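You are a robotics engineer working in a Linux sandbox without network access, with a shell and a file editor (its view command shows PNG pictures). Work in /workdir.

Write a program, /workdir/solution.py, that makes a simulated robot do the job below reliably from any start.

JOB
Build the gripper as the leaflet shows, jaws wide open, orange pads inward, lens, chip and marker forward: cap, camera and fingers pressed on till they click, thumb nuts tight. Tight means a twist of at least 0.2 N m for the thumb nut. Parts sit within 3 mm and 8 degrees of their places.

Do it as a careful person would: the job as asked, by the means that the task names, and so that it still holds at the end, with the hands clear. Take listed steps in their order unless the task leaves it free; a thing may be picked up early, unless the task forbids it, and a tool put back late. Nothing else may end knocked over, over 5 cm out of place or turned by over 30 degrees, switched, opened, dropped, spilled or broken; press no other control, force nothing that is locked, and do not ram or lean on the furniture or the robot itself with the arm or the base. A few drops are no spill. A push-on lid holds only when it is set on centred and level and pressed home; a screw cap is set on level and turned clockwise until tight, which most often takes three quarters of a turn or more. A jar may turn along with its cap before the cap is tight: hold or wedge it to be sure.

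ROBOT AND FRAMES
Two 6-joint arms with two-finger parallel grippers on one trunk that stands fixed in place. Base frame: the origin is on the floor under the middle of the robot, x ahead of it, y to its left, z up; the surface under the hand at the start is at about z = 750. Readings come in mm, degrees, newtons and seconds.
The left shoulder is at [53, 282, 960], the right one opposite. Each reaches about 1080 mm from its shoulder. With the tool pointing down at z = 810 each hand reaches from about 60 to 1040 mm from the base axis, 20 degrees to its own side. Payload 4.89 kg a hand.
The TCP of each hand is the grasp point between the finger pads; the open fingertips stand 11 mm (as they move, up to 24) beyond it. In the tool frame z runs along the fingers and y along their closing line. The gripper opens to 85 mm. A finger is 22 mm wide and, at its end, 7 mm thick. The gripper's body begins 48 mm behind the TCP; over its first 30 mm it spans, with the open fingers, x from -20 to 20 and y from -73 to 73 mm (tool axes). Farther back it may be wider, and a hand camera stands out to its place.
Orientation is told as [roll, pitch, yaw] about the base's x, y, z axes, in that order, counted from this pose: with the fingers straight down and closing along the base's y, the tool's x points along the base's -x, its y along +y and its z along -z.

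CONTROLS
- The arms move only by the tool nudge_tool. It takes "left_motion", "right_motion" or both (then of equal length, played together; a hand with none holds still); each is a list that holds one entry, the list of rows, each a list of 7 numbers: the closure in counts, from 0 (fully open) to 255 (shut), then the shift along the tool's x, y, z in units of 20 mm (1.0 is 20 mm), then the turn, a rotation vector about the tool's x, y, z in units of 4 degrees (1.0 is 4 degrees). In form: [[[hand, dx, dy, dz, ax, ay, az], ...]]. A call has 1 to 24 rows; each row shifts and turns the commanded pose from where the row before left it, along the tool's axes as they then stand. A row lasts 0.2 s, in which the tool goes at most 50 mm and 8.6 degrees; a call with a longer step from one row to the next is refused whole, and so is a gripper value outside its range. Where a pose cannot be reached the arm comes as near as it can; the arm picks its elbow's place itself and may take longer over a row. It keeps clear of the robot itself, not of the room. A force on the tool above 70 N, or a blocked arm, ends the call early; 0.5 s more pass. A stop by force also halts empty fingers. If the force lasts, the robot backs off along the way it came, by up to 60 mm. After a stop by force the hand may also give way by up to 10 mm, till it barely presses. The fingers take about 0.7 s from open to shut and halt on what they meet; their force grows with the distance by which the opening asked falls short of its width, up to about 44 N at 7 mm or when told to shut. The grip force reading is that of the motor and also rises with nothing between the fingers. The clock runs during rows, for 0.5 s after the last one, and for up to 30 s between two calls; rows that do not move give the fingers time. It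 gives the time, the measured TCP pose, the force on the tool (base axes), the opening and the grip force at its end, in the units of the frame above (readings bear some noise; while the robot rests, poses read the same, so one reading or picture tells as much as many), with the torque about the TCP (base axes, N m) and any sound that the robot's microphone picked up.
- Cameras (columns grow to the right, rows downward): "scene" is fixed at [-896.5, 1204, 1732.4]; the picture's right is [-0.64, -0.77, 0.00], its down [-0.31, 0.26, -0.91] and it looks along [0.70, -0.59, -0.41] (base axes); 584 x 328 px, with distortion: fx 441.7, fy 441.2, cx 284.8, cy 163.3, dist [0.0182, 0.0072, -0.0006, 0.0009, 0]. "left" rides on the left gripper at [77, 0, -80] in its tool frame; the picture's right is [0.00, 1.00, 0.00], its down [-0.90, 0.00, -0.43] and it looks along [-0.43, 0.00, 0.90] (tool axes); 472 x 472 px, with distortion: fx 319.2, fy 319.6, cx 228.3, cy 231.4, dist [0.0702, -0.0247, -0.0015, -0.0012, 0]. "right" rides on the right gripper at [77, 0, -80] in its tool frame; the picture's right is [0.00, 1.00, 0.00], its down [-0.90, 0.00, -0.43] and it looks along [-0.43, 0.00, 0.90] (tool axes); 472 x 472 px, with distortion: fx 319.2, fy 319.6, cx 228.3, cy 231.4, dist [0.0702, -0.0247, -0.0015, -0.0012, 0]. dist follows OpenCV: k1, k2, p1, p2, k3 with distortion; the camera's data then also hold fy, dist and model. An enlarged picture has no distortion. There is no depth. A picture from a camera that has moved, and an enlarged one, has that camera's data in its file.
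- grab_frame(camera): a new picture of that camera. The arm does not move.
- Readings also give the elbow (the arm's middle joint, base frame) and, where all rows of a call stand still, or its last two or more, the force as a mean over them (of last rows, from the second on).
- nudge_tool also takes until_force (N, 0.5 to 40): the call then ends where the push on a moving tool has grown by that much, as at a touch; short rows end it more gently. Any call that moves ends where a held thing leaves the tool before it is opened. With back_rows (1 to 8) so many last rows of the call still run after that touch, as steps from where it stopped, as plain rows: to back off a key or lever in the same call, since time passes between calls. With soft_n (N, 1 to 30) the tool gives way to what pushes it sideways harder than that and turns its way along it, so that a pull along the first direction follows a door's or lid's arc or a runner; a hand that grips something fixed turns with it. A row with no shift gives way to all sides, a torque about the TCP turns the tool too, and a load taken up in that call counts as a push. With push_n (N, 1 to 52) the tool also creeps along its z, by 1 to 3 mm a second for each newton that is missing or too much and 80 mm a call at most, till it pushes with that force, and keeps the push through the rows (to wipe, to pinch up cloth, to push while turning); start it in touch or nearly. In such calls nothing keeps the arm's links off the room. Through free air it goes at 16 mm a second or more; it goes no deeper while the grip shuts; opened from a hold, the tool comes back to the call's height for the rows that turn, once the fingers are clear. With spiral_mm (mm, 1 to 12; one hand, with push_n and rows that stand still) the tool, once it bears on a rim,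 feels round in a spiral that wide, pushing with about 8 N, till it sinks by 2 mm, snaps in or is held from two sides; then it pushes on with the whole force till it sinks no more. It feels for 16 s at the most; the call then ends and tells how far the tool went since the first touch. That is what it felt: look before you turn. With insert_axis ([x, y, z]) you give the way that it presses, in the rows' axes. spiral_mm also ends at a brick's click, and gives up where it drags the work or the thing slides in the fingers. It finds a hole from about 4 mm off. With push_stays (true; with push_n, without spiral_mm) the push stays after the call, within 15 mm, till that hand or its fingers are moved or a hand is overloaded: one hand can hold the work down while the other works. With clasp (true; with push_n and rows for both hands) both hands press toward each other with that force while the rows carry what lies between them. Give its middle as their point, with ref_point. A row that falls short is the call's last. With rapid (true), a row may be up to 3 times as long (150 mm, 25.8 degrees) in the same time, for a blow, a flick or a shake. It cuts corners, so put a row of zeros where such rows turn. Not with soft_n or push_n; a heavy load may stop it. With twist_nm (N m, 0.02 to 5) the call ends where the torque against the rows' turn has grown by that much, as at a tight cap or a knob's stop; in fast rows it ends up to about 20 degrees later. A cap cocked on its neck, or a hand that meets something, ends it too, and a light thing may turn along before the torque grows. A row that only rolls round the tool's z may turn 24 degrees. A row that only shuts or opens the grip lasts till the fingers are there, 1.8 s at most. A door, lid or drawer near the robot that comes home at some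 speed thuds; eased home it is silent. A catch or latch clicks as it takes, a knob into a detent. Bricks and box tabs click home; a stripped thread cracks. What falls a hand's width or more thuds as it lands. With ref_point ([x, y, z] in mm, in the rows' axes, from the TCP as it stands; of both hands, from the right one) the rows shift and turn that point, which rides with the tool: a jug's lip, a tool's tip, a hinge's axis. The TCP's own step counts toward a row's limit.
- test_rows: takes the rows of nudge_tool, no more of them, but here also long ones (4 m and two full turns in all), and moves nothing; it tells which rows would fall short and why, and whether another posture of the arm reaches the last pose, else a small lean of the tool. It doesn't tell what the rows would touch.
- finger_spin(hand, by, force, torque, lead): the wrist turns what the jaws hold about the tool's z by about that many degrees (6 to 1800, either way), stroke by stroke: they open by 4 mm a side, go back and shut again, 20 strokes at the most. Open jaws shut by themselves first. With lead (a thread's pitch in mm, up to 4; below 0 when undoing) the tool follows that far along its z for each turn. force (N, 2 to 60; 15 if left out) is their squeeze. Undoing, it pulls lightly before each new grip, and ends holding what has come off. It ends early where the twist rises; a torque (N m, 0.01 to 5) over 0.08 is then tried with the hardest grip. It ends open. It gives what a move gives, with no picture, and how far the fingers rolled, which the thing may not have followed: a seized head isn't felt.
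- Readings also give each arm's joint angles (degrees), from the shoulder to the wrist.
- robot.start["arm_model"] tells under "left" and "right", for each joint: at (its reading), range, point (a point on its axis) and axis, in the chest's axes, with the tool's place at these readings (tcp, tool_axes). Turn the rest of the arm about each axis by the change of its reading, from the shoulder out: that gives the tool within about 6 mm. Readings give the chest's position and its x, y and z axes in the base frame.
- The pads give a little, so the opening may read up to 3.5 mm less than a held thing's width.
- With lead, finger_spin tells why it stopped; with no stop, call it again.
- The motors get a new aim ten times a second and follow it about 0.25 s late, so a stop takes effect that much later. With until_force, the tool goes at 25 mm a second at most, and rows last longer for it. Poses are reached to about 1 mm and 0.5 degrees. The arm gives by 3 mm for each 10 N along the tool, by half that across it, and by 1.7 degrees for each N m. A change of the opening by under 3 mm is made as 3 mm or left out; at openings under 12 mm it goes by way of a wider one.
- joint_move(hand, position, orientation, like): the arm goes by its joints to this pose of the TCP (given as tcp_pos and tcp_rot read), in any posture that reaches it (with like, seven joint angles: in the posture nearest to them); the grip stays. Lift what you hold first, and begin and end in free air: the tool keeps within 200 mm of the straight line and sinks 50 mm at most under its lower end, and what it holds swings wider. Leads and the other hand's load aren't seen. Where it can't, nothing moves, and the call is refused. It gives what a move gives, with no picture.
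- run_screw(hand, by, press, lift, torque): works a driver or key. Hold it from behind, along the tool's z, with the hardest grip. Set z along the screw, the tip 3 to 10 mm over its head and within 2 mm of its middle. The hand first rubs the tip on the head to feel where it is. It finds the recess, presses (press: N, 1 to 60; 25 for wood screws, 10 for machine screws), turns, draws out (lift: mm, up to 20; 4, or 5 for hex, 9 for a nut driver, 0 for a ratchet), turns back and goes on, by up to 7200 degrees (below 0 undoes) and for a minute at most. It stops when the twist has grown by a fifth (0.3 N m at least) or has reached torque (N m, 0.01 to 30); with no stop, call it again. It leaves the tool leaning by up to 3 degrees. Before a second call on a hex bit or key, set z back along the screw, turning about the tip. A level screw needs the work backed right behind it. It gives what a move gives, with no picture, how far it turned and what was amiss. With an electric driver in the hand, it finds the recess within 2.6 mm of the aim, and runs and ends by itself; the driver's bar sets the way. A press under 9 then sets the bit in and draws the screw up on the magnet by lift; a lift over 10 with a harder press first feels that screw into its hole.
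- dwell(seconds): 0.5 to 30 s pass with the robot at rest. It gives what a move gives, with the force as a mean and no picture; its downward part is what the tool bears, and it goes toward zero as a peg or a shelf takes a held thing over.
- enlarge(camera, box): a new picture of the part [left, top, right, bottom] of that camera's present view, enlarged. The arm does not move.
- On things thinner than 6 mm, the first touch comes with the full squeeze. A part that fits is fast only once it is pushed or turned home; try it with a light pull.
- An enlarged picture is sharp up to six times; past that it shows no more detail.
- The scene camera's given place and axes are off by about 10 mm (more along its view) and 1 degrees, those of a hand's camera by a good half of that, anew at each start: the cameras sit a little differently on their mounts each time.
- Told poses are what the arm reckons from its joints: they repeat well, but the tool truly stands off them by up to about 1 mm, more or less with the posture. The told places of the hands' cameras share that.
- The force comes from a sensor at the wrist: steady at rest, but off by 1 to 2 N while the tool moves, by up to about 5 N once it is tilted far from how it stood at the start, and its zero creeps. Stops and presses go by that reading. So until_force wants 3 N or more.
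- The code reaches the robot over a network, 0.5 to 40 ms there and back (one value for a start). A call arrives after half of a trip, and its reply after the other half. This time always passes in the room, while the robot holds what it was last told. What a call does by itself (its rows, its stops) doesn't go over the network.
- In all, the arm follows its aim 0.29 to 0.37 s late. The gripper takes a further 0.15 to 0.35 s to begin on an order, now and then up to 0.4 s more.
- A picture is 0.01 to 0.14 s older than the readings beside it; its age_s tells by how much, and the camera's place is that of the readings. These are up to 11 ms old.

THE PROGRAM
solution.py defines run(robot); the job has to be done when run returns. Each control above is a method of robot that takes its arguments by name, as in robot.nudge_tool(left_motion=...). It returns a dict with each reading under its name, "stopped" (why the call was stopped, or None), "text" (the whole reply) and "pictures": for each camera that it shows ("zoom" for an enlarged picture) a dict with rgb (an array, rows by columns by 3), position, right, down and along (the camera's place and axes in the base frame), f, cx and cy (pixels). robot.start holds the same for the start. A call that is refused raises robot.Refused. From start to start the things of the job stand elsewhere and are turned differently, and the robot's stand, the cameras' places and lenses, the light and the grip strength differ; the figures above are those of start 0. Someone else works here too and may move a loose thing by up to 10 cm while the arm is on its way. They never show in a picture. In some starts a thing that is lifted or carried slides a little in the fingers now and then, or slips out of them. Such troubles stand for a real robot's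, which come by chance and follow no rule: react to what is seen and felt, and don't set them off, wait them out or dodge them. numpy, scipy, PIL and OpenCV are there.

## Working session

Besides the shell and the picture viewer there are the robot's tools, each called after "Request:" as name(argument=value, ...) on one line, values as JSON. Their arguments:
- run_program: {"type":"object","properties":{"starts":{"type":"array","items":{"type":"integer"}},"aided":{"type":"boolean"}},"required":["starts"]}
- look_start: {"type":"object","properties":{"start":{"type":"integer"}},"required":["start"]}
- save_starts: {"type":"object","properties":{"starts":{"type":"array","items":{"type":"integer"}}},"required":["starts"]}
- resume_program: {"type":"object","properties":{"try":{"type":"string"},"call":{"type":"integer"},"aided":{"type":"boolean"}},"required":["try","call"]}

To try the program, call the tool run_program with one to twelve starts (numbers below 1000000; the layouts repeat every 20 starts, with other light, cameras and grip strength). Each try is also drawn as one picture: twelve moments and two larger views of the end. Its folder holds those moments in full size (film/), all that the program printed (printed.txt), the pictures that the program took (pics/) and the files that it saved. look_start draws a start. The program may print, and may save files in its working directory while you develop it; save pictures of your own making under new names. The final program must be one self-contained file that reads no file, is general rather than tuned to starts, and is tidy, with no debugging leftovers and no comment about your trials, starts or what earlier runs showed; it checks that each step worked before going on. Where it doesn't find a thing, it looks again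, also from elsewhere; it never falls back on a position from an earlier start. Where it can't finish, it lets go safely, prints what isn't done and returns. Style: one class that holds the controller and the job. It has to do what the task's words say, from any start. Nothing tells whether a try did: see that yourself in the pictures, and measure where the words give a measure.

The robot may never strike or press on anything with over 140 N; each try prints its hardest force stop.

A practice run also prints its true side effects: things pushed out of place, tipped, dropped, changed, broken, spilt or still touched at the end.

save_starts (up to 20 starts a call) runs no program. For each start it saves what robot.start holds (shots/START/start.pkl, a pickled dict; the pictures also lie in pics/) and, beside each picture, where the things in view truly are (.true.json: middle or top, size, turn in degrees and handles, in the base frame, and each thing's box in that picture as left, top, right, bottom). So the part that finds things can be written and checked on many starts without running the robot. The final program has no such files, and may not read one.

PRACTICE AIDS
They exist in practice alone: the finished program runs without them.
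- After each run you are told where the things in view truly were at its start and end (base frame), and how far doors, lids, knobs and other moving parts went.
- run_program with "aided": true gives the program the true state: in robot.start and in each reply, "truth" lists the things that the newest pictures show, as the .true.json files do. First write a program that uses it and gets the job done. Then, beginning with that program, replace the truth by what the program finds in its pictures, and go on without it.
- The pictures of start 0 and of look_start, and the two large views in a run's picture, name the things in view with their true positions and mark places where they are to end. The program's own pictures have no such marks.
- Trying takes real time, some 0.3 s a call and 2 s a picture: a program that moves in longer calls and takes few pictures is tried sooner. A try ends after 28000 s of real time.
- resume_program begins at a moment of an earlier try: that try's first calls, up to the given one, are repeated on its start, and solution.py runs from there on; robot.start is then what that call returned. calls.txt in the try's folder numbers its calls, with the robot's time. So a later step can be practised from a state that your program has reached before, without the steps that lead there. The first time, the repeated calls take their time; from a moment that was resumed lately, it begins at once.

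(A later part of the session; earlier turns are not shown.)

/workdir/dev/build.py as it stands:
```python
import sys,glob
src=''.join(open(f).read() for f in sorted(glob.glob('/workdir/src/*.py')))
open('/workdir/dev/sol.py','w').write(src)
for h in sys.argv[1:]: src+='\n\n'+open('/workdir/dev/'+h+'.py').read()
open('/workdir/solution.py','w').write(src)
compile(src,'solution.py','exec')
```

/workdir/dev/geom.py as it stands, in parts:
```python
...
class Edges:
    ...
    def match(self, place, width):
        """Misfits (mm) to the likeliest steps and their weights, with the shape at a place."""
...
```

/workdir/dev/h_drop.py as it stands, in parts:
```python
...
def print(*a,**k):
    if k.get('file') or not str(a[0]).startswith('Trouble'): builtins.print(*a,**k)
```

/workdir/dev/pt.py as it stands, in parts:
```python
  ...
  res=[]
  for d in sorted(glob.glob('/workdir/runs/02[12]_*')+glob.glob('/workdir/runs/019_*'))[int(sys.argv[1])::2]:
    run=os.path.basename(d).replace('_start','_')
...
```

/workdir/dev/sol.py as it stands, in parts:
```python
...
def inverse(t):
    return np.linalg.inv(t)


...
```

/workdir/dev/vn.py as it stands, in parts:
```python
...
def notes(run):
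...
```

View /workdir/pics/b.png

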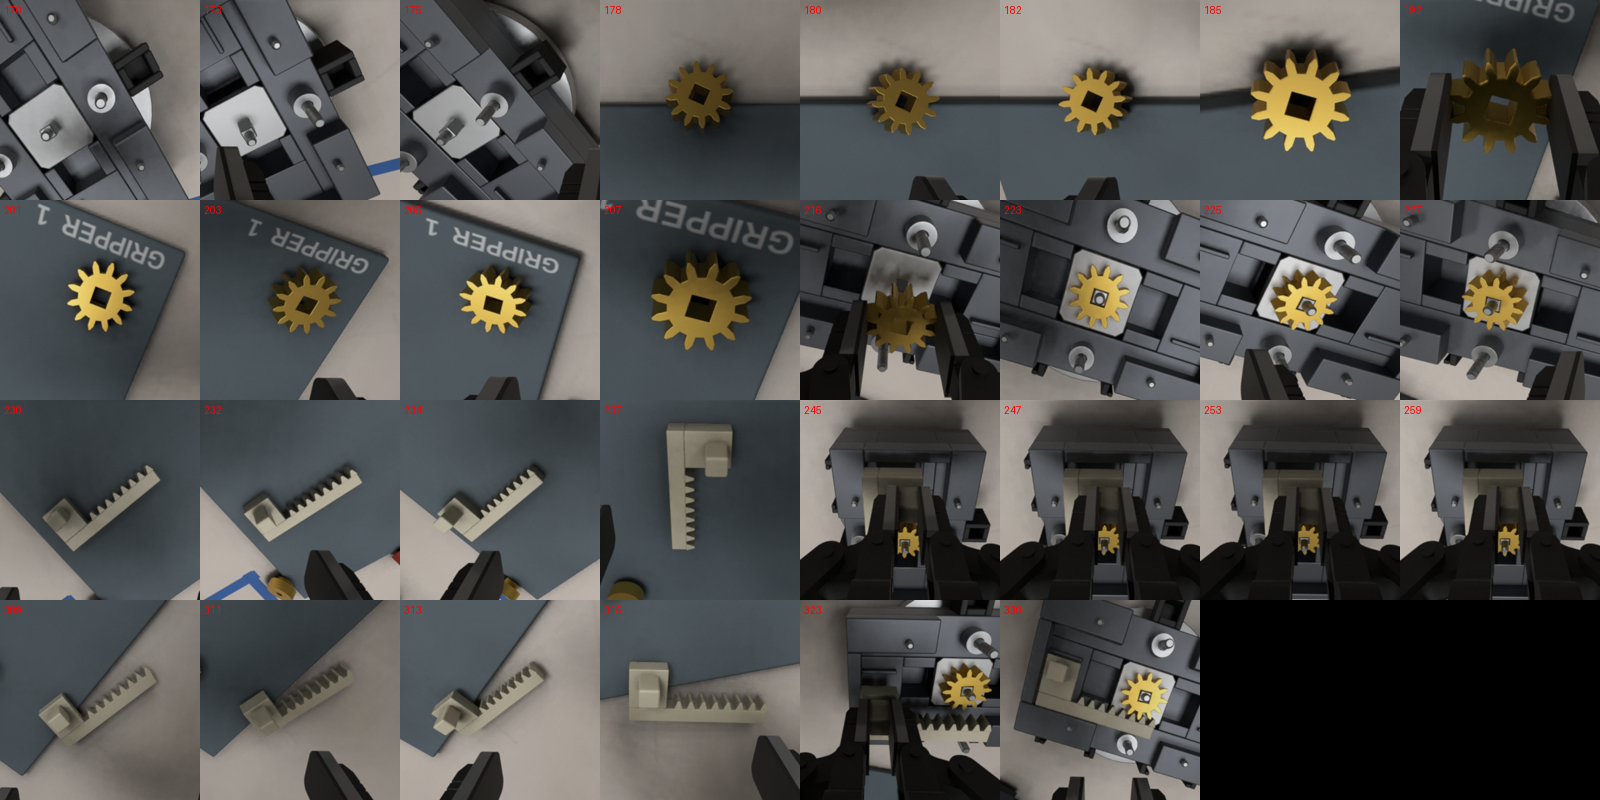

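View /workdir/pics/a.png

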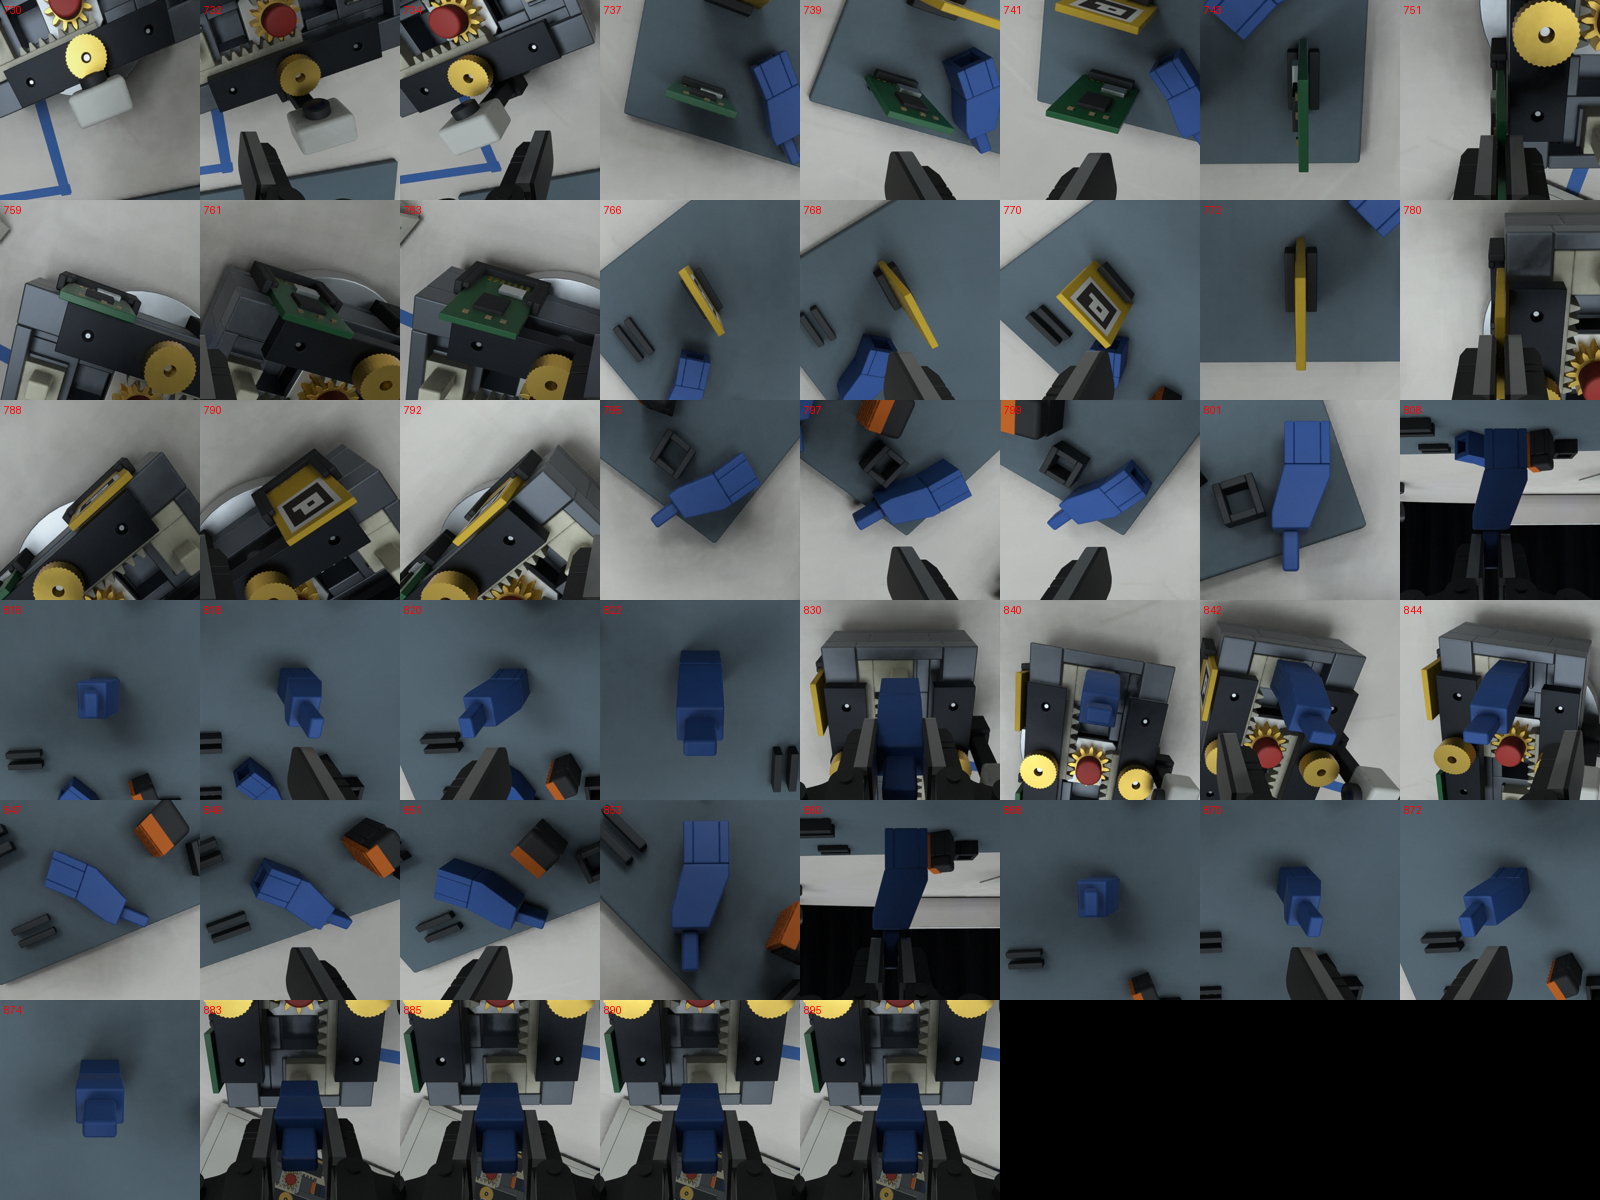

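```bash
cd /workdir && python3 dev/build.py rec h_steps
```

```text
(no output)
```

Request:
run_program(starts=[1022,1023,1006,1009,1019,1001])

```text
start 1022: the program ran to its end; ended at 1414 s after 853 calls; force stops 0; side effects: none; picture: runs/026_start1022/film.png
truly, at the start (base frame, mm): gripper body middle [590.0, -78.0, 789.0], turned -146.0 degrees; gear motor middle [557.0, 376.0, 777.0], turned -120.0 degrees; pinion gear middle [652.0, 323.0, 764.0], turned 73.0 degrees; gear rack middle [738.0, 365.0, 773.0], turned 25.0 degrees; guide roller middle [514.0, 289.0, 758.0], turned -94.0 degrees; cover strip middle [522.0, -294.0, 762.0], turned -43.0 degrees; rubber fingertip middle [504.0, -410.0, 761.0], turned -85.0 degrees; gear rack middle [576.0, 96.0, 771.0], turned 83.0 degrees; guide roller middle [640.0, 271.0, 764.0], turned 153.0 degrees; cover strip middle [626.0, -292.0, 763.0], turned -90.0 degrees; rubber fingertip middle [603.0, -422.0, 774.0], turned 175.0 degrees; marker tile middle [680.0, -410.0, 785.0], turned -90.0 degrees; driver card middle [738.0, -410.0, 785.0], turned -90.0 degrees; shaft cap middle [662.0, 179.0, 765.0], turned -92.0 degrees; thumb nut middle [728.0, 296.0, 765.0], turned -65.0 degrees; gripper finger middle [790.0, -399.0, 761.0], turned -157.0 degrees
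truly, at the end (base frame, mm): gripper body middle [589.0, -78.0, 789.0], turned -146.0 degrees; gear motor middle [588.0, -76.0, 794.0], turned 124.0 degrees; pinion gear middle [588.0, -76.0, 802.0], turned 36.0 degrees; gear rack middle [568.0, -101.0, 812.0], turned -145.0 degrees; cover strip middle [609.0, -107.0, 814.0], turned 34.0 degrees; rubber fingertip middle [543.0, -106.0, 876.0], turned -145.0 degrees; gear rack middle [607.0, -51.0, 812.0], turned 34.0 degrees; guide roller middle [567.0, -45.0, 802.0], turned 153.0 degrees; cover strip middle [568.0, -46.0, 814.0], turned 34.0 degrees; rubber fingertip middle [632.0, -47.0, 876.0], turned 34.0 degrees; marker tile middle [595.0, -6.0, 797.0], turned -146.0 degrees; driver card middle [519.0, -54.0, 797.0], turned -146.0 degrees; shaft cap middle [588.0, -76.0, 815.0], turned -125.0 degrees; thumb nut middle [567.0, -46.0, 826.0], turned -123.0 degrees; gripper finger middle [638.0, -43.0, 844.0], turned 33.0 degrees; thumb nut middle [608.0, -107.0, 826.0], turned -138.0 degrees
The gripper is built.
t 1413.8

start 1023: the program ran to its end; ended at 1371 s after 827 calls; force stops 0; side effects: none; picture: runs/026_start1023/film.png
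truly, at the start (base frame, mm): gripper body middle [510.0, -10.0, 789.0], turned 13.0 degrees; gear motor middle [476.0, 370.0, 780.0], turned -81.0 degrees; pinion gear middle [425.0, 244.0, 763.0], turned 154.0 degrees; gear rack middle [565.0, 425.0, 772.0], turned -12.0 degrees; guide roller middle [644.0, 401.0, 764.0], turned -122.0 degrees; cover strip middle [449.0, -219.0, 763.0], turned 88.0 degrees; rubber fingertip middle [444.0, -425.0, 766.0], turned -2.0 degrees; gear rack middle [555.0, 238.0, 774.0], turned -89.0 degrees; guide roller middle [554.0, 352.0, 764.0], turned -52.0 degrees; cover strip middle [574.0, -251.0, 763.0], turned -99.0 degrees; rubber fingertip middle [498.0, -332.0, 774.0], turned -2.0 degrees; marker tile middle [580.0, -360.0, 785.0], turned -90.0 degrees; driver card middle [638.0, -360.0, 785.0], turned -90.0 degrees; shaft cap middle [677.0, 285.0, 762.0], turned -16.0 degrees; thumb nut middle [610.0, 337.0, 765.0], turned 160.0 degrees; gripper finger middle [411.0, -339.0, 764.0], turned -128.0 degrees
truly, at the end (base frame, mm): gripper body middle [510.0, -10.0, 789.0], turned 13.0 degrees; gear motor middle [510.0, -13.0, 794.0], turned -167.0 degrees; pinion gear middle [510.0, -13.0, 802.0], turned 106.0 degrees; gear rack middle [483.0, -29.0, 812.0], turned -167.0 degrees; guide roller middle [502.0, 23.0, 802.0], turned -115.0 degrees; cover strip middle [519.0, -48.0, 814.0], turned 13.0 degrees; rubber fingertip middle [562.0, 0.0, 876.0], turned 14.0 degrees; gear rack middle [537.0, 3.0, 812.0], turned 14.0 degrees; cover strip middle [503.0, 23.0, 814.0], turned -167.0 degrees; rubber fingertip middle [458.0, -25.0, 876.0], turned -168.0 degrees; marker tile middle [479.0, -77.0, 797.0], turned 13.0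 degrees; driver card middle [568.0, -58.0, 797.0], turned 13.0 degrees; shaft cap middle [510.0, -13.0, 815.0], turned -85.0 degrees; thumb nut middle [519.0, -49.0, 826.0], turned 77.0 degrees; gripper finger middle [568.0, 1.0, 844.0], turned 14.0 degrees; thumb nut middle [503.0, 23.0, 826.0], turned -164.0 degrees
Trouble with the rear roller: the roller has been moved
The gripper is built.
t 1370.8

start 1006: the program ran to its end; ended at 1613 s after 1010 calls; force stops 0; side effects: none; picture: runs/026_start1006/film.png
truly, at the start (base frame, mm): gripper body middle [564.0, 32.0, 789.0], turned 12.0 degrees; gear motor middle [447.0, 469.0, 779.0], turned 162.0 degrees; pinion gear middle [451.0, 353.0, 764.0], turned 27.0 degrees; gear rack middle [543.0, 431.0, 774.0], turned -72.0 degrees; guide roller middle [504.0, 357.0, 764.0], turned 14.0 degrees; cover strip middle [621.0, -368.0, 760.0], turned -11.0 degrees; rubber fingertip middle [442.0, -228.0, 774.0], turned 29.0 degrees; gear rack middle [553.0, 286.0, 774.0], turned -88.0 degrees; guide roller middle [625.0, 388.0, 764.0], turned -88.0 degrees; cover strip middle [520.0, -192.0, 763.0], turned -87.0 degrees; rubber fingertip middle [608.0, -202.0, 774.0], turned 113.0 degrees; marker tile middle [580.0, -307.0, 785.0], turned -87.0 degrees; driver card middle [638.0, -304.0, 785.0], turned -87.0 degrees; shaft cap middle [437.0, 263.0, 765.0], turned 153.0 degrees; thumb nut middle [641.0, 341.0, 765.0], turned -124.0 degrees; gripper finger middle [640.0, -144.0, 769.0], turned 75.0 degrees
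truly, at the end (base frame, mm): gripper body middle [564.0, 32.0, 789.0], turned 12.0 degrees; gear motor middle [565.0, 30.0, 794.0], turned 12.0 degrees; pinion gear middle [564.0, 30.0, 802.0], turned -78.0 degrees; gear rack middle [592.0, 45.0, 812.0], turned 12.0 degrees; cover strip middle [571.0, -7.0, 814.0], turned 11.0 degrees; rubber fingertip middle [617.0, 40.0, 876.0], turned 12.0 degrees; gear rack middle [536.0, 14.0, 812.0], turned -168.0 degrees; cover strip middle [557.0, 65.0, 814.0], turned -169.0 degrees; rubber fingertip middle [511.0, 19.0, 876.0], turned -168.0 degrees; marker tile middle [531.0, -34.0, 797.0], turned 12.0 degrees; driver card middle [620.0, -17.0, 797.0], turned 12.0 degrees; shaft cap middle [565.0, 30.0, 815.0], turned 56.0 degrees; thumb nut middle [557.0, 65.0, 826.0], turned 171.0 degrees; gripper finger middle [623.0, 41.0, 844.0], turned 12.0 degrees; thumb nut middle [572.0, -7.0, 826.0], turned -135.0 degrees; gripper finger middle [505.0, 18.0, 844.0], turned -168.0 degrees
Trouble with the cap: the cap has been moved
Trouble with the camera: the right hand was stopped on its way: stopped in row 5 (right hand): the held thing left the tool; the commanded pose is now the measured one
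Trouble with the driver card: the card was stopped or lost on its way: stopped in row 8 (right hand): the held thing left the tool; the commanded pose is now the measured one
The gripper is built.
t 1613.4

start 1009: the program ran to its end; ended at 1275 s after 801 calls; force stops 0; side effects: none; picture: runs/026_start1009/film.png
truly, at the start (base frame, mm): gripper body middle [667.0, -30.0, 789.0], turned -139.0 degrees; gear motor middle [799.0, 268.0, 780.0], turned 59.0 degrees; pinion gear middle [589.0, 248.0, 764.0], turned -111.0 degrees; gear rack middle [702.0, 293.0, 774.0], turned 100.0 degrees; guide roller middle [597.0, 353.0, 764.0], turned -97.0 degrees; cover strip middle [812.0, -274.0, 763.0], turned 67.0 degrees; rubber fingertip middle [584.0, -215.0, 774.0], turned -158.0 degrees; gear rack middle [675.0, 186.0, 774.0], turned -89.0 degrees; guide roller middle [634.0, 236.0, 764.0], turned 176.0 degrees; cover strip middle [674.0, -297.0, 763.0], turned -75.0 degrees; rubber fingertip middle [742.0, -327.0, 774.0], turned 116.0 degrees; marker tile middle [730.0, -391.0, 785.0], turned -90.0 degrees; driver card middle [789.0, -390.0, 785.0], turned -90.0 degrees; shaft cap middle [586.0, 175.0, 765.0], turned 130.0 degrees; thumb nut middle [782.0, 214.0, 765.0], turned -95.0 degrees; gripper finger middle [576.0, -264.0, 769.0], turned -74.0 degrees
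truly, at the end (base frame, mm): gripper body middle [667.0, -30.0, 789.0], turned -139.0 degrees; gear motor middle [665.0, -28.0, 794.0], turned -49.0 degrees; pinion gear middle [665.0, -28.0, 802.0], turned -140.0 degrees; gear rack middle [683.0, -1.0, 812.0], turned 41.0 degrees; cover strip middle [690.0, -55.0, 814.0], turned 41.0 degrees; rubber fingertip middle [625.0, -63.0, 876.0], turned -139.0 degrees; gear rack middle [649.0, -55.0, 812.0], turned -139.0 degrees; guide roller middle [642.0, 0.0, 802.0], turned -172.0 degrees; cover strip middle [642.0, 0.0, 814.0], turned 41.0 degrees; rubber fingertip middle [707.0, 7.0, 876.0], turned 41.0 degrees; marker tile middle [664.0, 43.0, 797.0], turned -139.0 degrees; driver card middle [594.0, -14.0, 797.0], turned -139.0 degrees; shaft cap middle [665.0, -28.0, 815.0], turned 106.0 degrees; thumb nut middle [642.0, 0.0, 826.0], turned -136.0 degrees; gripper finger middle [711.0, 12.0, 844.0], turned 40.0 degrees; thumb nut middle [690.0, -56.0, 826.0], turned 134.0 degrees
The gripper is built.
t 1274.7

start 1019: the program ran to its end; ended at 1371 s after 802 calls; force stops 0; side effects: none; picture: runs/026_start1019/film.png
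truly, at the start (base frame, mm): gripper body middle [614.0, -65.0, 789.0], turned -151.0 degrees; gear motor middle [725.0, 378.0, 777.0], turned -126.0 degrees; pinion gear middle [558.0, 241.0, 764.0], turned 9.0 degrees; gear rack middle [588.0, 332.0, 774.0], turned 89.0 degrees; guide roller middle [645.0, 205.0, 764.0], turned -9.0 degrees; cover strip middle [522.0, -344.0, 761.0], turned -104.0 degrees; rubber fingertip middle [768.0, -427.0, 774.0], turned -168.0 degrees; gear rack middle [671.0, 100.0, 772.0], turned 139.0 degrees; guide roller middle [748.0, 259.0, 764.0], turned -1.0 degrees; cover strip middle [626.0, -292.0, 763.0], turned -90.0 degrees; rubber fingertip middle [602.0, -397.0, 774.0], turned 99.0 degrees; marker tile middle [680.0, -410.0, 785.0], turned -90.0 degrees; driver card middle [738.0, -410.0, 785.0], turned -90.0 degrees; shaft cap middle [801.0, 160.0, 760.0], turned 79.0 degrees; thumb nut middle [742.0, 221.0, 765.0], turned -89.0 degrees; gripper finger middle [585.0, -491.0, 760.0], turned 9.0 degrees
truly, at the end (base frame, mm): gripper body middle [614.0, -66.0, 789.0], turned -151.0 degrees; gear motor middle [612.0, -63.0, 794.0], turned 119.0 degrees; pinion gear middle [612.0, -63.0, 802.0], turned -62.0 degrees; gear rack middle [590.0, -86.0, 812.0], turned -151.0 degrees; guide roller middle [630.0, -95.0, 802.0], turned -7.0 degrees; cover strip middle [630.0, -96.0, 814.0], turned -152.0 degrees; rubber fingertip middle [565.0, -89.0, 876.0], turned -151.0 degrees; gear rack middle [635.0, -40.0, 812.0], turned 29.0 degrees; guide roller middle [595.0, -31.0, 802.0], turned -39.0 degrees; cover strip middle [595.0, -30.0, 814.0], turned 28.0 degrees; rubber fingertip middle [660.0, -38.0, 876.0], turned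 29.0 degrees; marker tile middle [626.0, 7.0, 797.0], turned -151.0 degrees; driver card middle [546.0, -35.0, 797.0], turned -152.0 degrees; shaft cap middle [612.0, -63.0, 815.0], turned -165.0 degrees; thumb nut middle [595.0, -31.0, 826.0], turned -133.0 degrees; gripper finger middle [559.0, -92.0, 844.0], turned -151.0 degrees
The gripper is built.
t 1371.4

start 1001: the program ran to its end; ended at 1316 s after 807 calls; force stops 0; side effects: none; picture: runs/026_start1001/film.png
truly, at the start (base frame, mm): gripper body middle [584.0, 59.0, 789.0], turned -141.0 degrees; gear motor middle [476.0, 474.0, 772.0], turned -75.0 degrees; pinion gear middle [540.0, 386.0, 764.0], turned -97.0 degrees; gear rack middle [593.0, 382.0, 774.0], turned -89.0 degrees; guide roller middle [659.0, 470.0, 756.0], turned -83.0 degrees; cover strip middle [518.0, -192.0, 763.0], turned -90.0 degrees; rubber fingertip middle [488.0, -331.0, 774.0], turned -14.0 degrees; gear rack middle [596.0, 260.0, 774.0], turned -89.0 degrees; guide roller middle [535.0, 296.0, 764.0], turned 106.0 degrees; cover strip middle [576.0, -192.0, 763.0], turned -90.0 degrees; rubber fingertip middle [591.0, -339.0, 774.0], turned -35.0 degrees; marker tile middle [630.0, -310.0, 785.0], turned -90.0 degrees; driver card middle [688.0, -310.0, 785.0], turned -90.0 degrees; shaft cap middle [469.0, 420.0, 765.0], turned -23.0 degrees; thumb nut middle [684.0, 395.0, 765.0], turned 127.0 degrees; gripper finger middle [463.0, -120.0, 765.0], turned -27.0 degrees
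truly, at the end (base frame, mm): gripper body middle [584.0, 59.0, 789.0], turned -141.0 degrees; gear motor middle [582.0, 61.0, 794.0], turned -141.0 degrees; pinion gear middle [582.0, 61.0, 802.0], turned -140.0 degrees; gear rack middle [599.0, 87.0, 812.0], turned 39.0 degrees; cover strip middle [605.0, 33.0, 814.0], turned -141.0 degrees; rubber fingertip middle [540.0, 26.0, 876.0], turned -141.0 degrees; gear rack middle [565.0, 34.0, 812.0], turned -141.0 degrees; cover strip middle [559.0, 90.0, 814.0], turned -141.0 degrees; rubber fingertip middle [624.0, 94.0, 876.0], turned 39.0 degrees; marker tile middle [583.0, 131.0, 797.0], turned -141.0 degrees; driver card middle [512.0, 76.0, 797.0], turned -141.0 degrees; shaft cap middle [582.0, 61.0, 815.0], turned -82.0 degrees; thumb nut middle [559.0, 89.0, 826.0], turned 74.0 degrees; gripper finger middle [628.0, 99.0, 844.0], turned 39.0 degrees; thumb nut middle [605.0, 32.0, 826.0], turned 167.0 degrees; gripper finger middle [535.0, 22.0, 844.0], turned -141.0 degrees
The gripper is built.
t 1316.0
```

```bash
cd /workdir && cat dev/h_steps.py | head -70; head -30 dev/ml.py; python3 - <<'E'
import glob,re,collections
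C=collections.defaultdict(lambda:[0,0,0])
for f in sorted(glob.glob('/workdir/runs/02[1236]_*/log.txt')):
    lab=None
    for l in open(f):
        if l.startswith('====='): lab=re.sub(r'front |rear |left |right ','',re.match(r'===== (\D+) \d',l)[1])
        if '   down ' in l: C[lab][0]+=1
        if '   spiral ' in l: C[lab][1]+=1
        if 'does not go in' in l or 'not sit right' in l: C[lab][2]+=1
print(dict(C))
E
```

```text
_install=Assembler.install
def install(self,todo):
    log('=====',todo.label,self.robot.n,self.robot.clock,'cpu %.0f'%time.process_time()); return _install(self,todo)
Assembler.install=install
def run(robot):
    R=Rec(robot); A=Assembler(R)
    try: A.build()
    except Exception:
        log(traceback.format_exc()[-1500:]); print('CRASH',traceback.format_exc()[-300:])
    import resource
    log('END',R.clock,'rss',resource.getrusage(resource.RUSAGE_SELF).ru_maxrss//1024); print('t',R.clock)
from vn import *
import re,time,os
def loads(run):
    g=notes(run); rd=sorted(glob.glob('/workdir/runs/*'+run))[-1]; label=''; first=False
    for l in open(rd+'/log.txt'):
        if l.startswith('====='): label=l[6:].split()[:2]
        if '  grip ' in l: first=True
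        m=re.search(r'   load ([\d.]+) \[(.*?)\] #(\d+)',l)
        if m and first:
            first=False
            N=g(int(m[3])); it=N.items[0]; v=N.views[0]; ch=np.array(m[2].split(),float); ch[3:]=np.radians(ch[3:])
            ft=inverse(v.tool)@it.place; was=v.tool@nudged(ft,-ch,apply(ft,it.form.middle))
            yield int(m[3]),float(m[1]),N,it,v,was
def show(v,was,fit,form):
    c=change(inverse(v.tool)@was,inverse(v.tool)@fit.place,form.middle); c[3:]=np.degrees(c[3:])
    return '%.2f[%.1f %.1f %.1f]'%(fit.merit,c[0],c[2],c[4])
if __name__=='__main__':
  runs=sorted(os.path.basename(r) for p in sys.argv[2:] for r in glob.glob('/workdir/runs/%s*'%p))[int(sys.argv[1])::2]
  tot=0
  for run in runs:
    for n,m,N,it,v,was in loads(run):
        tot+=1
        def fitted(place,widths,trust=(2,.4,.6,.8,4,.8)):
            return appraised([v],it.name,place,widths,N.things,trust=trust,play=0.01,frame=v.tool,limit=600)
        base=fitted(was,(2,1.2,.6,.3,.2))
        alts=[fitted(pose(v.tool[:3,:3]@(x,0,z))@was,(1.0,.6,.3,.2)) for x,z in((0,0),(-1.5,0),(1.5,0),(0,2),(0,-1.5))]
        b=best_of(alts); d=change(base.place,b.place,it.form.middle)
        if np.abs(d[:3]).max()>.6 or np.degrees(np.abs(d[3:]).max())>1.5:
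            print(run[-3:],n,it.name,'log %.2f'%m,'base',show(v,was,base,it.form),'| narrow',show(v,was,alts[0],it.form),'best',show(v,was,b,it.form),flush=True)
  print('total',tot)
{'motor': [30, 0, 0], 'roller': [60, 22, 0], 'pinion': [30, 4, 0], 'rack': [63, 6, 0], 'cover': [60, 7, 0], 'cap': [30, 8, 0], 'nut': [59, 1, 0], 'camera': [28, 7, 0], 'driver card': [28, 5, 0], 'marker tile': [28, 7, 0], 'finger': [59, 3, 1], 'fingertip': [58, 37, 1]}
```

```bash
cd /workdir && cat > dev/rk.py <<'E'
from vn import *
import re,os
for rd in sorted(glob.glob('/workdir/runs/019_*')+glob.glob('/workdir/runs/02[1236]_*')):
    run=os.path.basename(rd); g=notes(run); label=''; last=None; txt=[]
    for l in open(rd+'/log.txt'):
        if l.startswith('====='): label=' '.join(l[6:].split()[:2])
        if sys.argv[1] not in label: continue
        m=re.search(r'   load ([\d.]+) \[(.*?)\] #(\d+)',l)
        if m: last=m
        if '   down ' in l:
            N=g(int(last[3])); it=N.items[0]; v=N.views[0]; R=(inverse(it.place)@v.tool)
            txt.append('cam %s m%s dn%s'%(np.round(R[:2,0]).astype(int),last[1],l.split('down')[1].split()[0]))
        if '   spiral ' in l: txt.append('SP'+' '.join(l.split('spiral')[1].split(']')[0].replace('[','').split()[:3]))
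        if 'CHECK' in l and txt:
            c=l.split('[')[1].split(']')[0].split()
            if 'all' in sys.argv or any('SP' in t for t in txt) or txt[0].startswith('cam [1 0]'): print(run[:3],run[9:],label,*txt,'chk',*c[:2])
            txt=[]
E
cd dev; python3 rk.py rack | cut -c1-200; python3 rk.py rack all | grep -o "cam \[[-0-9 ]*\]" | sort | uniq -c; cd ..; grep -h -B14 "does not go in\|not sit right" runs/02[1236]_*/log.txt | cut -c1-190
```

```text
707/1137   base 0.77 [-0.08 -0.1 -0.14 -0.01 -0.  0.01] #115
707/1137   carrier 0.83 [ 0.46 -0.43 0.04 0.03 -0.05 -0.42] #116
707/1137   load 0.51 [-0.11 -0.  0.01 0.  0.21 0.12] #117
707/1137   correct [-1.11 -0.35 -0.34 0.03 -0.26 -0.54] 
709/1139   down 24.21 True [-0.50 1.10 0.60] 
   STOP nudge_tool stopped in row 3 (right hand): it sank and bears again, or is held from two sides; the commanded pose is now the measured one
710/1143   spiral [-1.26 0.23 5.21 -1.34 1.07 -0.03] stopped in row 3 (right hand): it sank and bears again, or is held from two sides; the commanded pose is now the measured one None [-1.30
712/1145   base 0.78 [-0.04 0.06 -0.08 0.  -0.01 -0.01] #118
712/1145   carrier 0.83 [-0.01 0.01 0.03 0.03 -0.04 0.03] #119
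712/1145   load 0.51 [-0.03 -0.01 -0.03 0.01 0.06 0.05] #120
712/1145   correct [-0.26 -0.08 0.53 0.15 -0.28 0.09] 
714/1147   down 23.97 True [-1.00 1.00 0.40] 
   STOP nudge_tool stopped in row 3 (right hand): it sank and bears again, or is held from two sides; the commanded pose is now the measured one
715/1153   spiral [-1.34 -1.07 11.57 -0.61 0.01 -0.11] stopped in row 3 (right hand): it sank and bears again, or is held from two sides; the commanded pose is now the measured one None [-0.
716/1154 TROUBLE RuntimeError('the left finger does not go in') 
--
1030/1820   load 0.52 [-0.11 -0.08 0.18 0.25 0.03 -0.08] #152
1030/1820   correct [ 0.26 -0.12 0.76 -0.18 0.72 0.39] 
1032/1822   down 20.52 True [1.30 1.20 1.50] 
1033/1841   spiral [-2.5 -3.01 2.02 1.5 -0.28 0.32] None None [3.30 1.00 7.40] 
1035/1843   base 0.69 [0.12 0.07 0.05 0.04 0.01 0.03] #153
1035/1843   carrier 0.80 [-1.65 -0.7  0.  -0.05 0.03 0.12] #154
1035/1843   load 0.51 [-0.17 -0.01 0.27 0.16 0.05 0.09] #155
1035/1843   correct [-1.2 -0.4  4.07 0.25 -0.01 0.24] 
1037/1844   base 0.72 [-0.03 -0.33 -0.07 0.02 -0.01 -0.08] #156
1037/1844   carrier 0.81 [-0.  0.03 0.  -0.04 0.04 0.03] #157
1037/1844   load 0.52 [-0.19 -0.05 0.23 0.02 0.14 0. ] #158
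1037/1844   correct [-0.13 -0.65 1.21 0.33 0.1  0.18] 
1039/1849   down 1.84 True [2.00 0.90 1.60] 
1040/1866   spiral [ 1.21 -3.31 2.74 0.78 -0.19 -0.48] None None [3.10 7.50 7.30] 
1041/1867 TROUBLE RuntimeError('the left fingertip does not go in') Traceback (most recent call last):
  File "/workdir/dev/rk.py", line 1, in <module>
    from vn import *
  File "/workdir/dev/vn.py", line 2, in <module>
    from cl import mk
  File "/workdir/dev/cl.py", line 2, in <module>
    TR=pickle.load(open('dev/truth.pkl','rb'))
                   ~~~~^^^^^^^^^^^^^^^^^^^^^^
FileNotFoundError: [Errno 2] No such file or directory: 'dev/truth.pkl'
Traceback (most recent call last):
  File "/workdir/dev/rk.py", line 1, in <module>
    from vn import *
  File "/workdir/dev/vn.py", line 2, in <module>
    from cl import mk
  File "/workdir/dev/cl.py", line 2, in <module>
    TR=pickle.load(open('dev/truth.pkl','rb'))
                   ~~~~^^^^^^^^^^^^^^^^^^^^^^
FileNotFoundError: [Errno 2] No such file or directory: 'dev/truth.pkl'
```

```bash
cd /workdir; python3 dev/rk.py rack all > /tmp/rk.txt; grep -o "cam \[[-0-9 ]*\]" /tmp/rk.txt | sort | uniq -c; grep "SP" /tmp/rk.txt | cut -c1-200; echo; grep "cam \[1 0\]" /tmp/rk.txt | head -20; grep -l "does not go in" runs/02[1236]_*/log.txt
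```

```text
     14 cam [ 0 -1]
     30 cam [-1  0]
      7 cam [0 1]
     28 cam [1 0]
022 313 rear rack cam [1 0] m0.55 dn10.23 SP-1.05 0.02 1.53 chk -0.44 0.3
023 328 front rack cam [1 0] m0.56 dn2.57 SP-1.7 1.32 2.17 cam [1 0] m0.55 dn-0.26 chk 0.29 0.25
026 1001 rear rack cam [ 0 -1] m0.61 dn12.13 SP-2.6 0. 2.23 cam [ 0 -1] m0.58 dn12.83 SP-2.87 0.54 2.73 cam [ 0 -1] m0.59 dn0.75 chk -0.03 0.04
026 1006 front rack cam [1 0] m0.60 dn1.78 SP-0.78 1.46 1.38 chk -0.2 0.46
026 1022 rear rack cam [-1  0] m0.57 dn8.93 SP0.45 2.63 0.33 chk -1.55 -0.55

019 247 front rack cam [1 0] m0.53 dn0.21 chk -0.24 0.08
019 250 rear rack cam [1 0] m0.64 dn1.37 chk 0.02 -0.24
019 253 rear rack cam [1 0] m0.56 dn1.38 chk -0.43 0.29
019 255 front rack cam [1 0] m0.49 dn0.41 chk 0.13 -0.23
019 258 front rack cam [1 0] m0.56 dn0.02 chk 0.55 0.44
019 258 rear rack cam [1 0] m0.55 dn0.81 chk -0.53 -0.27
021 300 front rack cam [1 0] m0.58 dn-0.04 chk 0.28 0.28
021 304 rear rack cam [1 0] m0.62 dn1.48 chk -0.62 0.11
021 305 front rack cam [1 0] m0.62 dn0.02 chk 0.05 0.35
021 308 front rack cam [1 0] m0.59 dn1.47 chk 0.47 -0.26
021 316 front rack cam [1 0] m0.54 dn1.33 chk 0.31 -0.16
021 318 front rack cam [1 0] m0.51 dn-0.28 chk 0.78 -0.42
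021 318 rear rack cam [1 0] m0.47 dn0.03 chk 0.2 -0.25
022 310 rear rack cam [1 0] m0.62 dn0.85 chk 0.27 0.32
022 313 rear rack cam [1 0] m0.55 dn10.23 SP-1.05 0.02 1.53 chk -0.44 0.3
022 314 front rack cam [1 0] m0.61 dn1.09 chk -0.02 -0.14
022 319 front rack cam [1 0] m0.63 dn-0.32 chk 0.39 -0.09
022 319 rear rack cam [1 0] m0.69 dn1.09 chk -0.11 -0.6
023 307 front rack cam [1 0] m0.58 dn0.95 chk -0.12 0.26
023 315 front rack cam [1 0] m0.59 dn0.68 chk 0.12 -0.11
runs/021_start301/log.txt
runs/021_start306/log.txt
```

```bash
cd /workdir; python3 - <<'E'
import re,glob
rows=[]
for f in sorted(glob.glob('/workdir/runs/01[5-9]_*/log.txt')+glob.glob('/workdir/runs/02*_*/log.txt')):
    cur=None;lab=None
    def flush():
        global cur
        if cur: rows.append((max(c[1] for c in cur),max(c[0] for c in cur),len(cur),f.split('/')[-2],lab,[round(c[0],2) for c in cur][-8:]))
        cur=None
    for l in open(f):
        if l.startswith('=====') or '  run ' in l: flush()
        if l.startswith('====='): lab=l[6:11]
        m=re.search(r'tighten (\S+) \[\s*(\S+)\s+(\S+)\s+([^\s\]]+)\s*\] (\S+) (\S+)',l)
        if m: cur=(cur or [])+[(float(m[4])-float(m[1]),float(m[6]))]
    flush()
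rows.sort(key=lambda r:r[1])
print(len(rows))
for r in rows[:22]: print('%.0fN %.3f n=%d'%r[:3],*r[3:])
import numpy as np
print(np.percentile([r[0] for r in rows],[0,5,25,50,75,100]), np.percentile([r[1] for r in rows],[0,5,25,50,75,100]))
E
```

```text
Traceback (most recent call last):
  File "<stdin>", line 13, in <module>
ValueError: could not convert string to float: 'in'
```

```bash
cd /workdir; cat > dev/tq.py <<'E'
import re,glob
rows=[]
for f in sorted(glob.glob('/workdir/runs/01[5-9]_*/log.txt')+glob.glob('/workdir/runs/02*_*/log.txt')):
    cur=None;lab=None
    def flush():
        global cur
        if cur: rows.append((max(c[1] for c in cur),max(c[0] for c in cur),len(cur),f.split('/')[-2],lab,[round(c[0],2) for c in cur][-8:]))
        cur=None
    for l in open(f):
        if l.startswith('=====') or '  run ' in l: flush()
        if l.startswith('====='): lab=l[6:11]
        m=re.search(r'tighten (\S+) \[\s*(\S+)\s+(\S+)\s+([^\s\]]+)\s*\] ([-\d.]+) ([\d.]+) ',l)
        if m: cur=(cur or [])+[(float(m[4])-float(m[1]),float(m[6]))]
    flush()
rows.sort(key=lambda r:r[1])
print(len(rows))
for r in rows[:22]: print('%.0fN %.3f n=%d'%r[:3],*r[3:])
import numpy as np
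print(np.percentile([r[0] for r in rows],[0,5,25,50,75,100]), np.percentile([r[1] for r in rows],[0,5,25,50,75,100]))
E
python3 dev/tq.py; grep -m14 "tighten\|  run " runs/023_start303/log.txt | cut -c1-160
```

```text
1262
44N -0.500 n=1 017_start228 rear  [-0.5]
44N -0.480 n=1 017_start228 front [-0.48]
43N 0.130 n=5 017_start213 front [-0.36, 0.13, 0.13, 0.09, 0.04]
43N 0.140 n=5 017_start213 front [-0.36, 0.1, 0.14, 0.08, 0.05]
43N 0.150 n=5 017_start213 front [-0.39, 0.15, 0.06, 0.08, 0.01]
43N 0.160 n=5 017_start213 front [-0.37, 0.16, 0.05, 0.08, 0.02]
43N 0.160 n=5 017_start213 front [-0.4, 0.16, 0.1, 0.05, 0.04]
43N 0.160 n=5 017_start213 front [-0.39, 0.16, 0.12, 0.08, 0.02]
43N 0.160 n=5 017_start213 front [-0.38, 0.16, 0.13, 0.09, 0.01]
43N 0.170 n=5 017_start213 front [-0.38, 0.17, 0.11, 0.07, 0.04]
43N 0.170 n=5 017_start213 front [-0.36, 0.17, 0.12, 0.08, 0.06]
43N 0.170 n=5 017_start213 front [-0.38, 0.17, 0.09, 0.08, 0.01]
43N 0.180 n=5 017_start213 front [-0.36, 0.18, 0.11, 0.1, 0.03]
43N 0.180 n=5 017_start213 front [-0.35, 0.18, 0.13, 0.09, 0.04]
43N 0.180 n=5 017_start213 front [-0.38, 0.18, 0.14, 0.08, 0.02]
43N 0.180 n=5 017_start213 front [-0.35, 0.18, 0.1, 0.08, 0.06]
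24N 0.180 n=5 017_start222 front [-0.16, 0.17, 0.18, 0.15, 0.09]
43N 0.190 n=5 017_start213 front [-0.36, 0.19, 0.11, 0.12, 0.04]
43N 0.190 n=5 017_start213 front [-0.34, 0.19, 0.12, 0.11, 0.07]
43N 0.190 n=5 017_start213 front [-0.34, 0.19, 0.17, 0.11, 0.08]
23N 0.190 n=5 017_start222 front [-0.12, 0.19, 0.18, 0.19, 0.16]
25N 0.190 n=20 026_start1006 front [0.18, 0.18, 0.15, 0.14, 0.11, 0.09, 0.07, -0.03]
[22.7 23.2 27.1 29.9 37.1 44.8] [-0.5   0.23  0.3   0.35  0.41  0.63]
361/576   run 157.52 [ 0.17 -0.02 -0.3 ] True [0.01 -0.02 0.04] [0.10 0.10 3.20] 26.70 
366/588   run 468.05 [ 0.57 -0.22 -1.4 ] True [-0.02 0.05 0.03] [0.00 0.30 3.10] 26.40 
371/599   run 778.50 [ 0.37 -0.32 -3.  ] True [-0.16 -0.09 0.03] [1.00 -1.80 3.70] 26.00 
376/611   run 1088.26 [-0.33 -0.42 -4.7 ] True [0.04 0.03 0.04] [1.30 -1.70 4.30] 26.70 
381/623   run 1398.63 [-0.63 -0.22 -6.2 ] True [0.04 -0.04 0.04] [-1.80 -2.30 4.40] 26.70 
386/635   run 1708.54 [-0.73 -0.02 -6.7 ] True [-0.02 0.10 0.02] [-1.80 -3.30 4.20] 26.00 
391/648   run 2018.56 [ 0.27 -0.32 -7.2 ] True [-0.14 0.04 0.04] [-1.30 -3.10 1.90] 26.70 
396/658   run 2181.10 [ 0.17 -0.22 -7.2 ] False [0.05 -0.09 0.04] [-1.70 0.30 0.00] 26.00 
402/666   tighten 0.00 [0.02 -0.02 0.05] -151.81 28.80 None 
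403/668   tighten 0.00 [-0.01 0.03 0.04] -148.83 28.60 None 
404/669   tighten 0.00 [0.03 -0.06 0.03] -145.83 28.50 None 
405/671   tighten 0.00 [0.04 -0.07 0.06] -142.82 28.60 None 
406/672   tighten 0.00 [-0.03 0.09 0.05] -139.81 28.80 None 
407/674   tighten 0.00 [-0.01 -0.01 0.00] -136.79 28.70 None 
```

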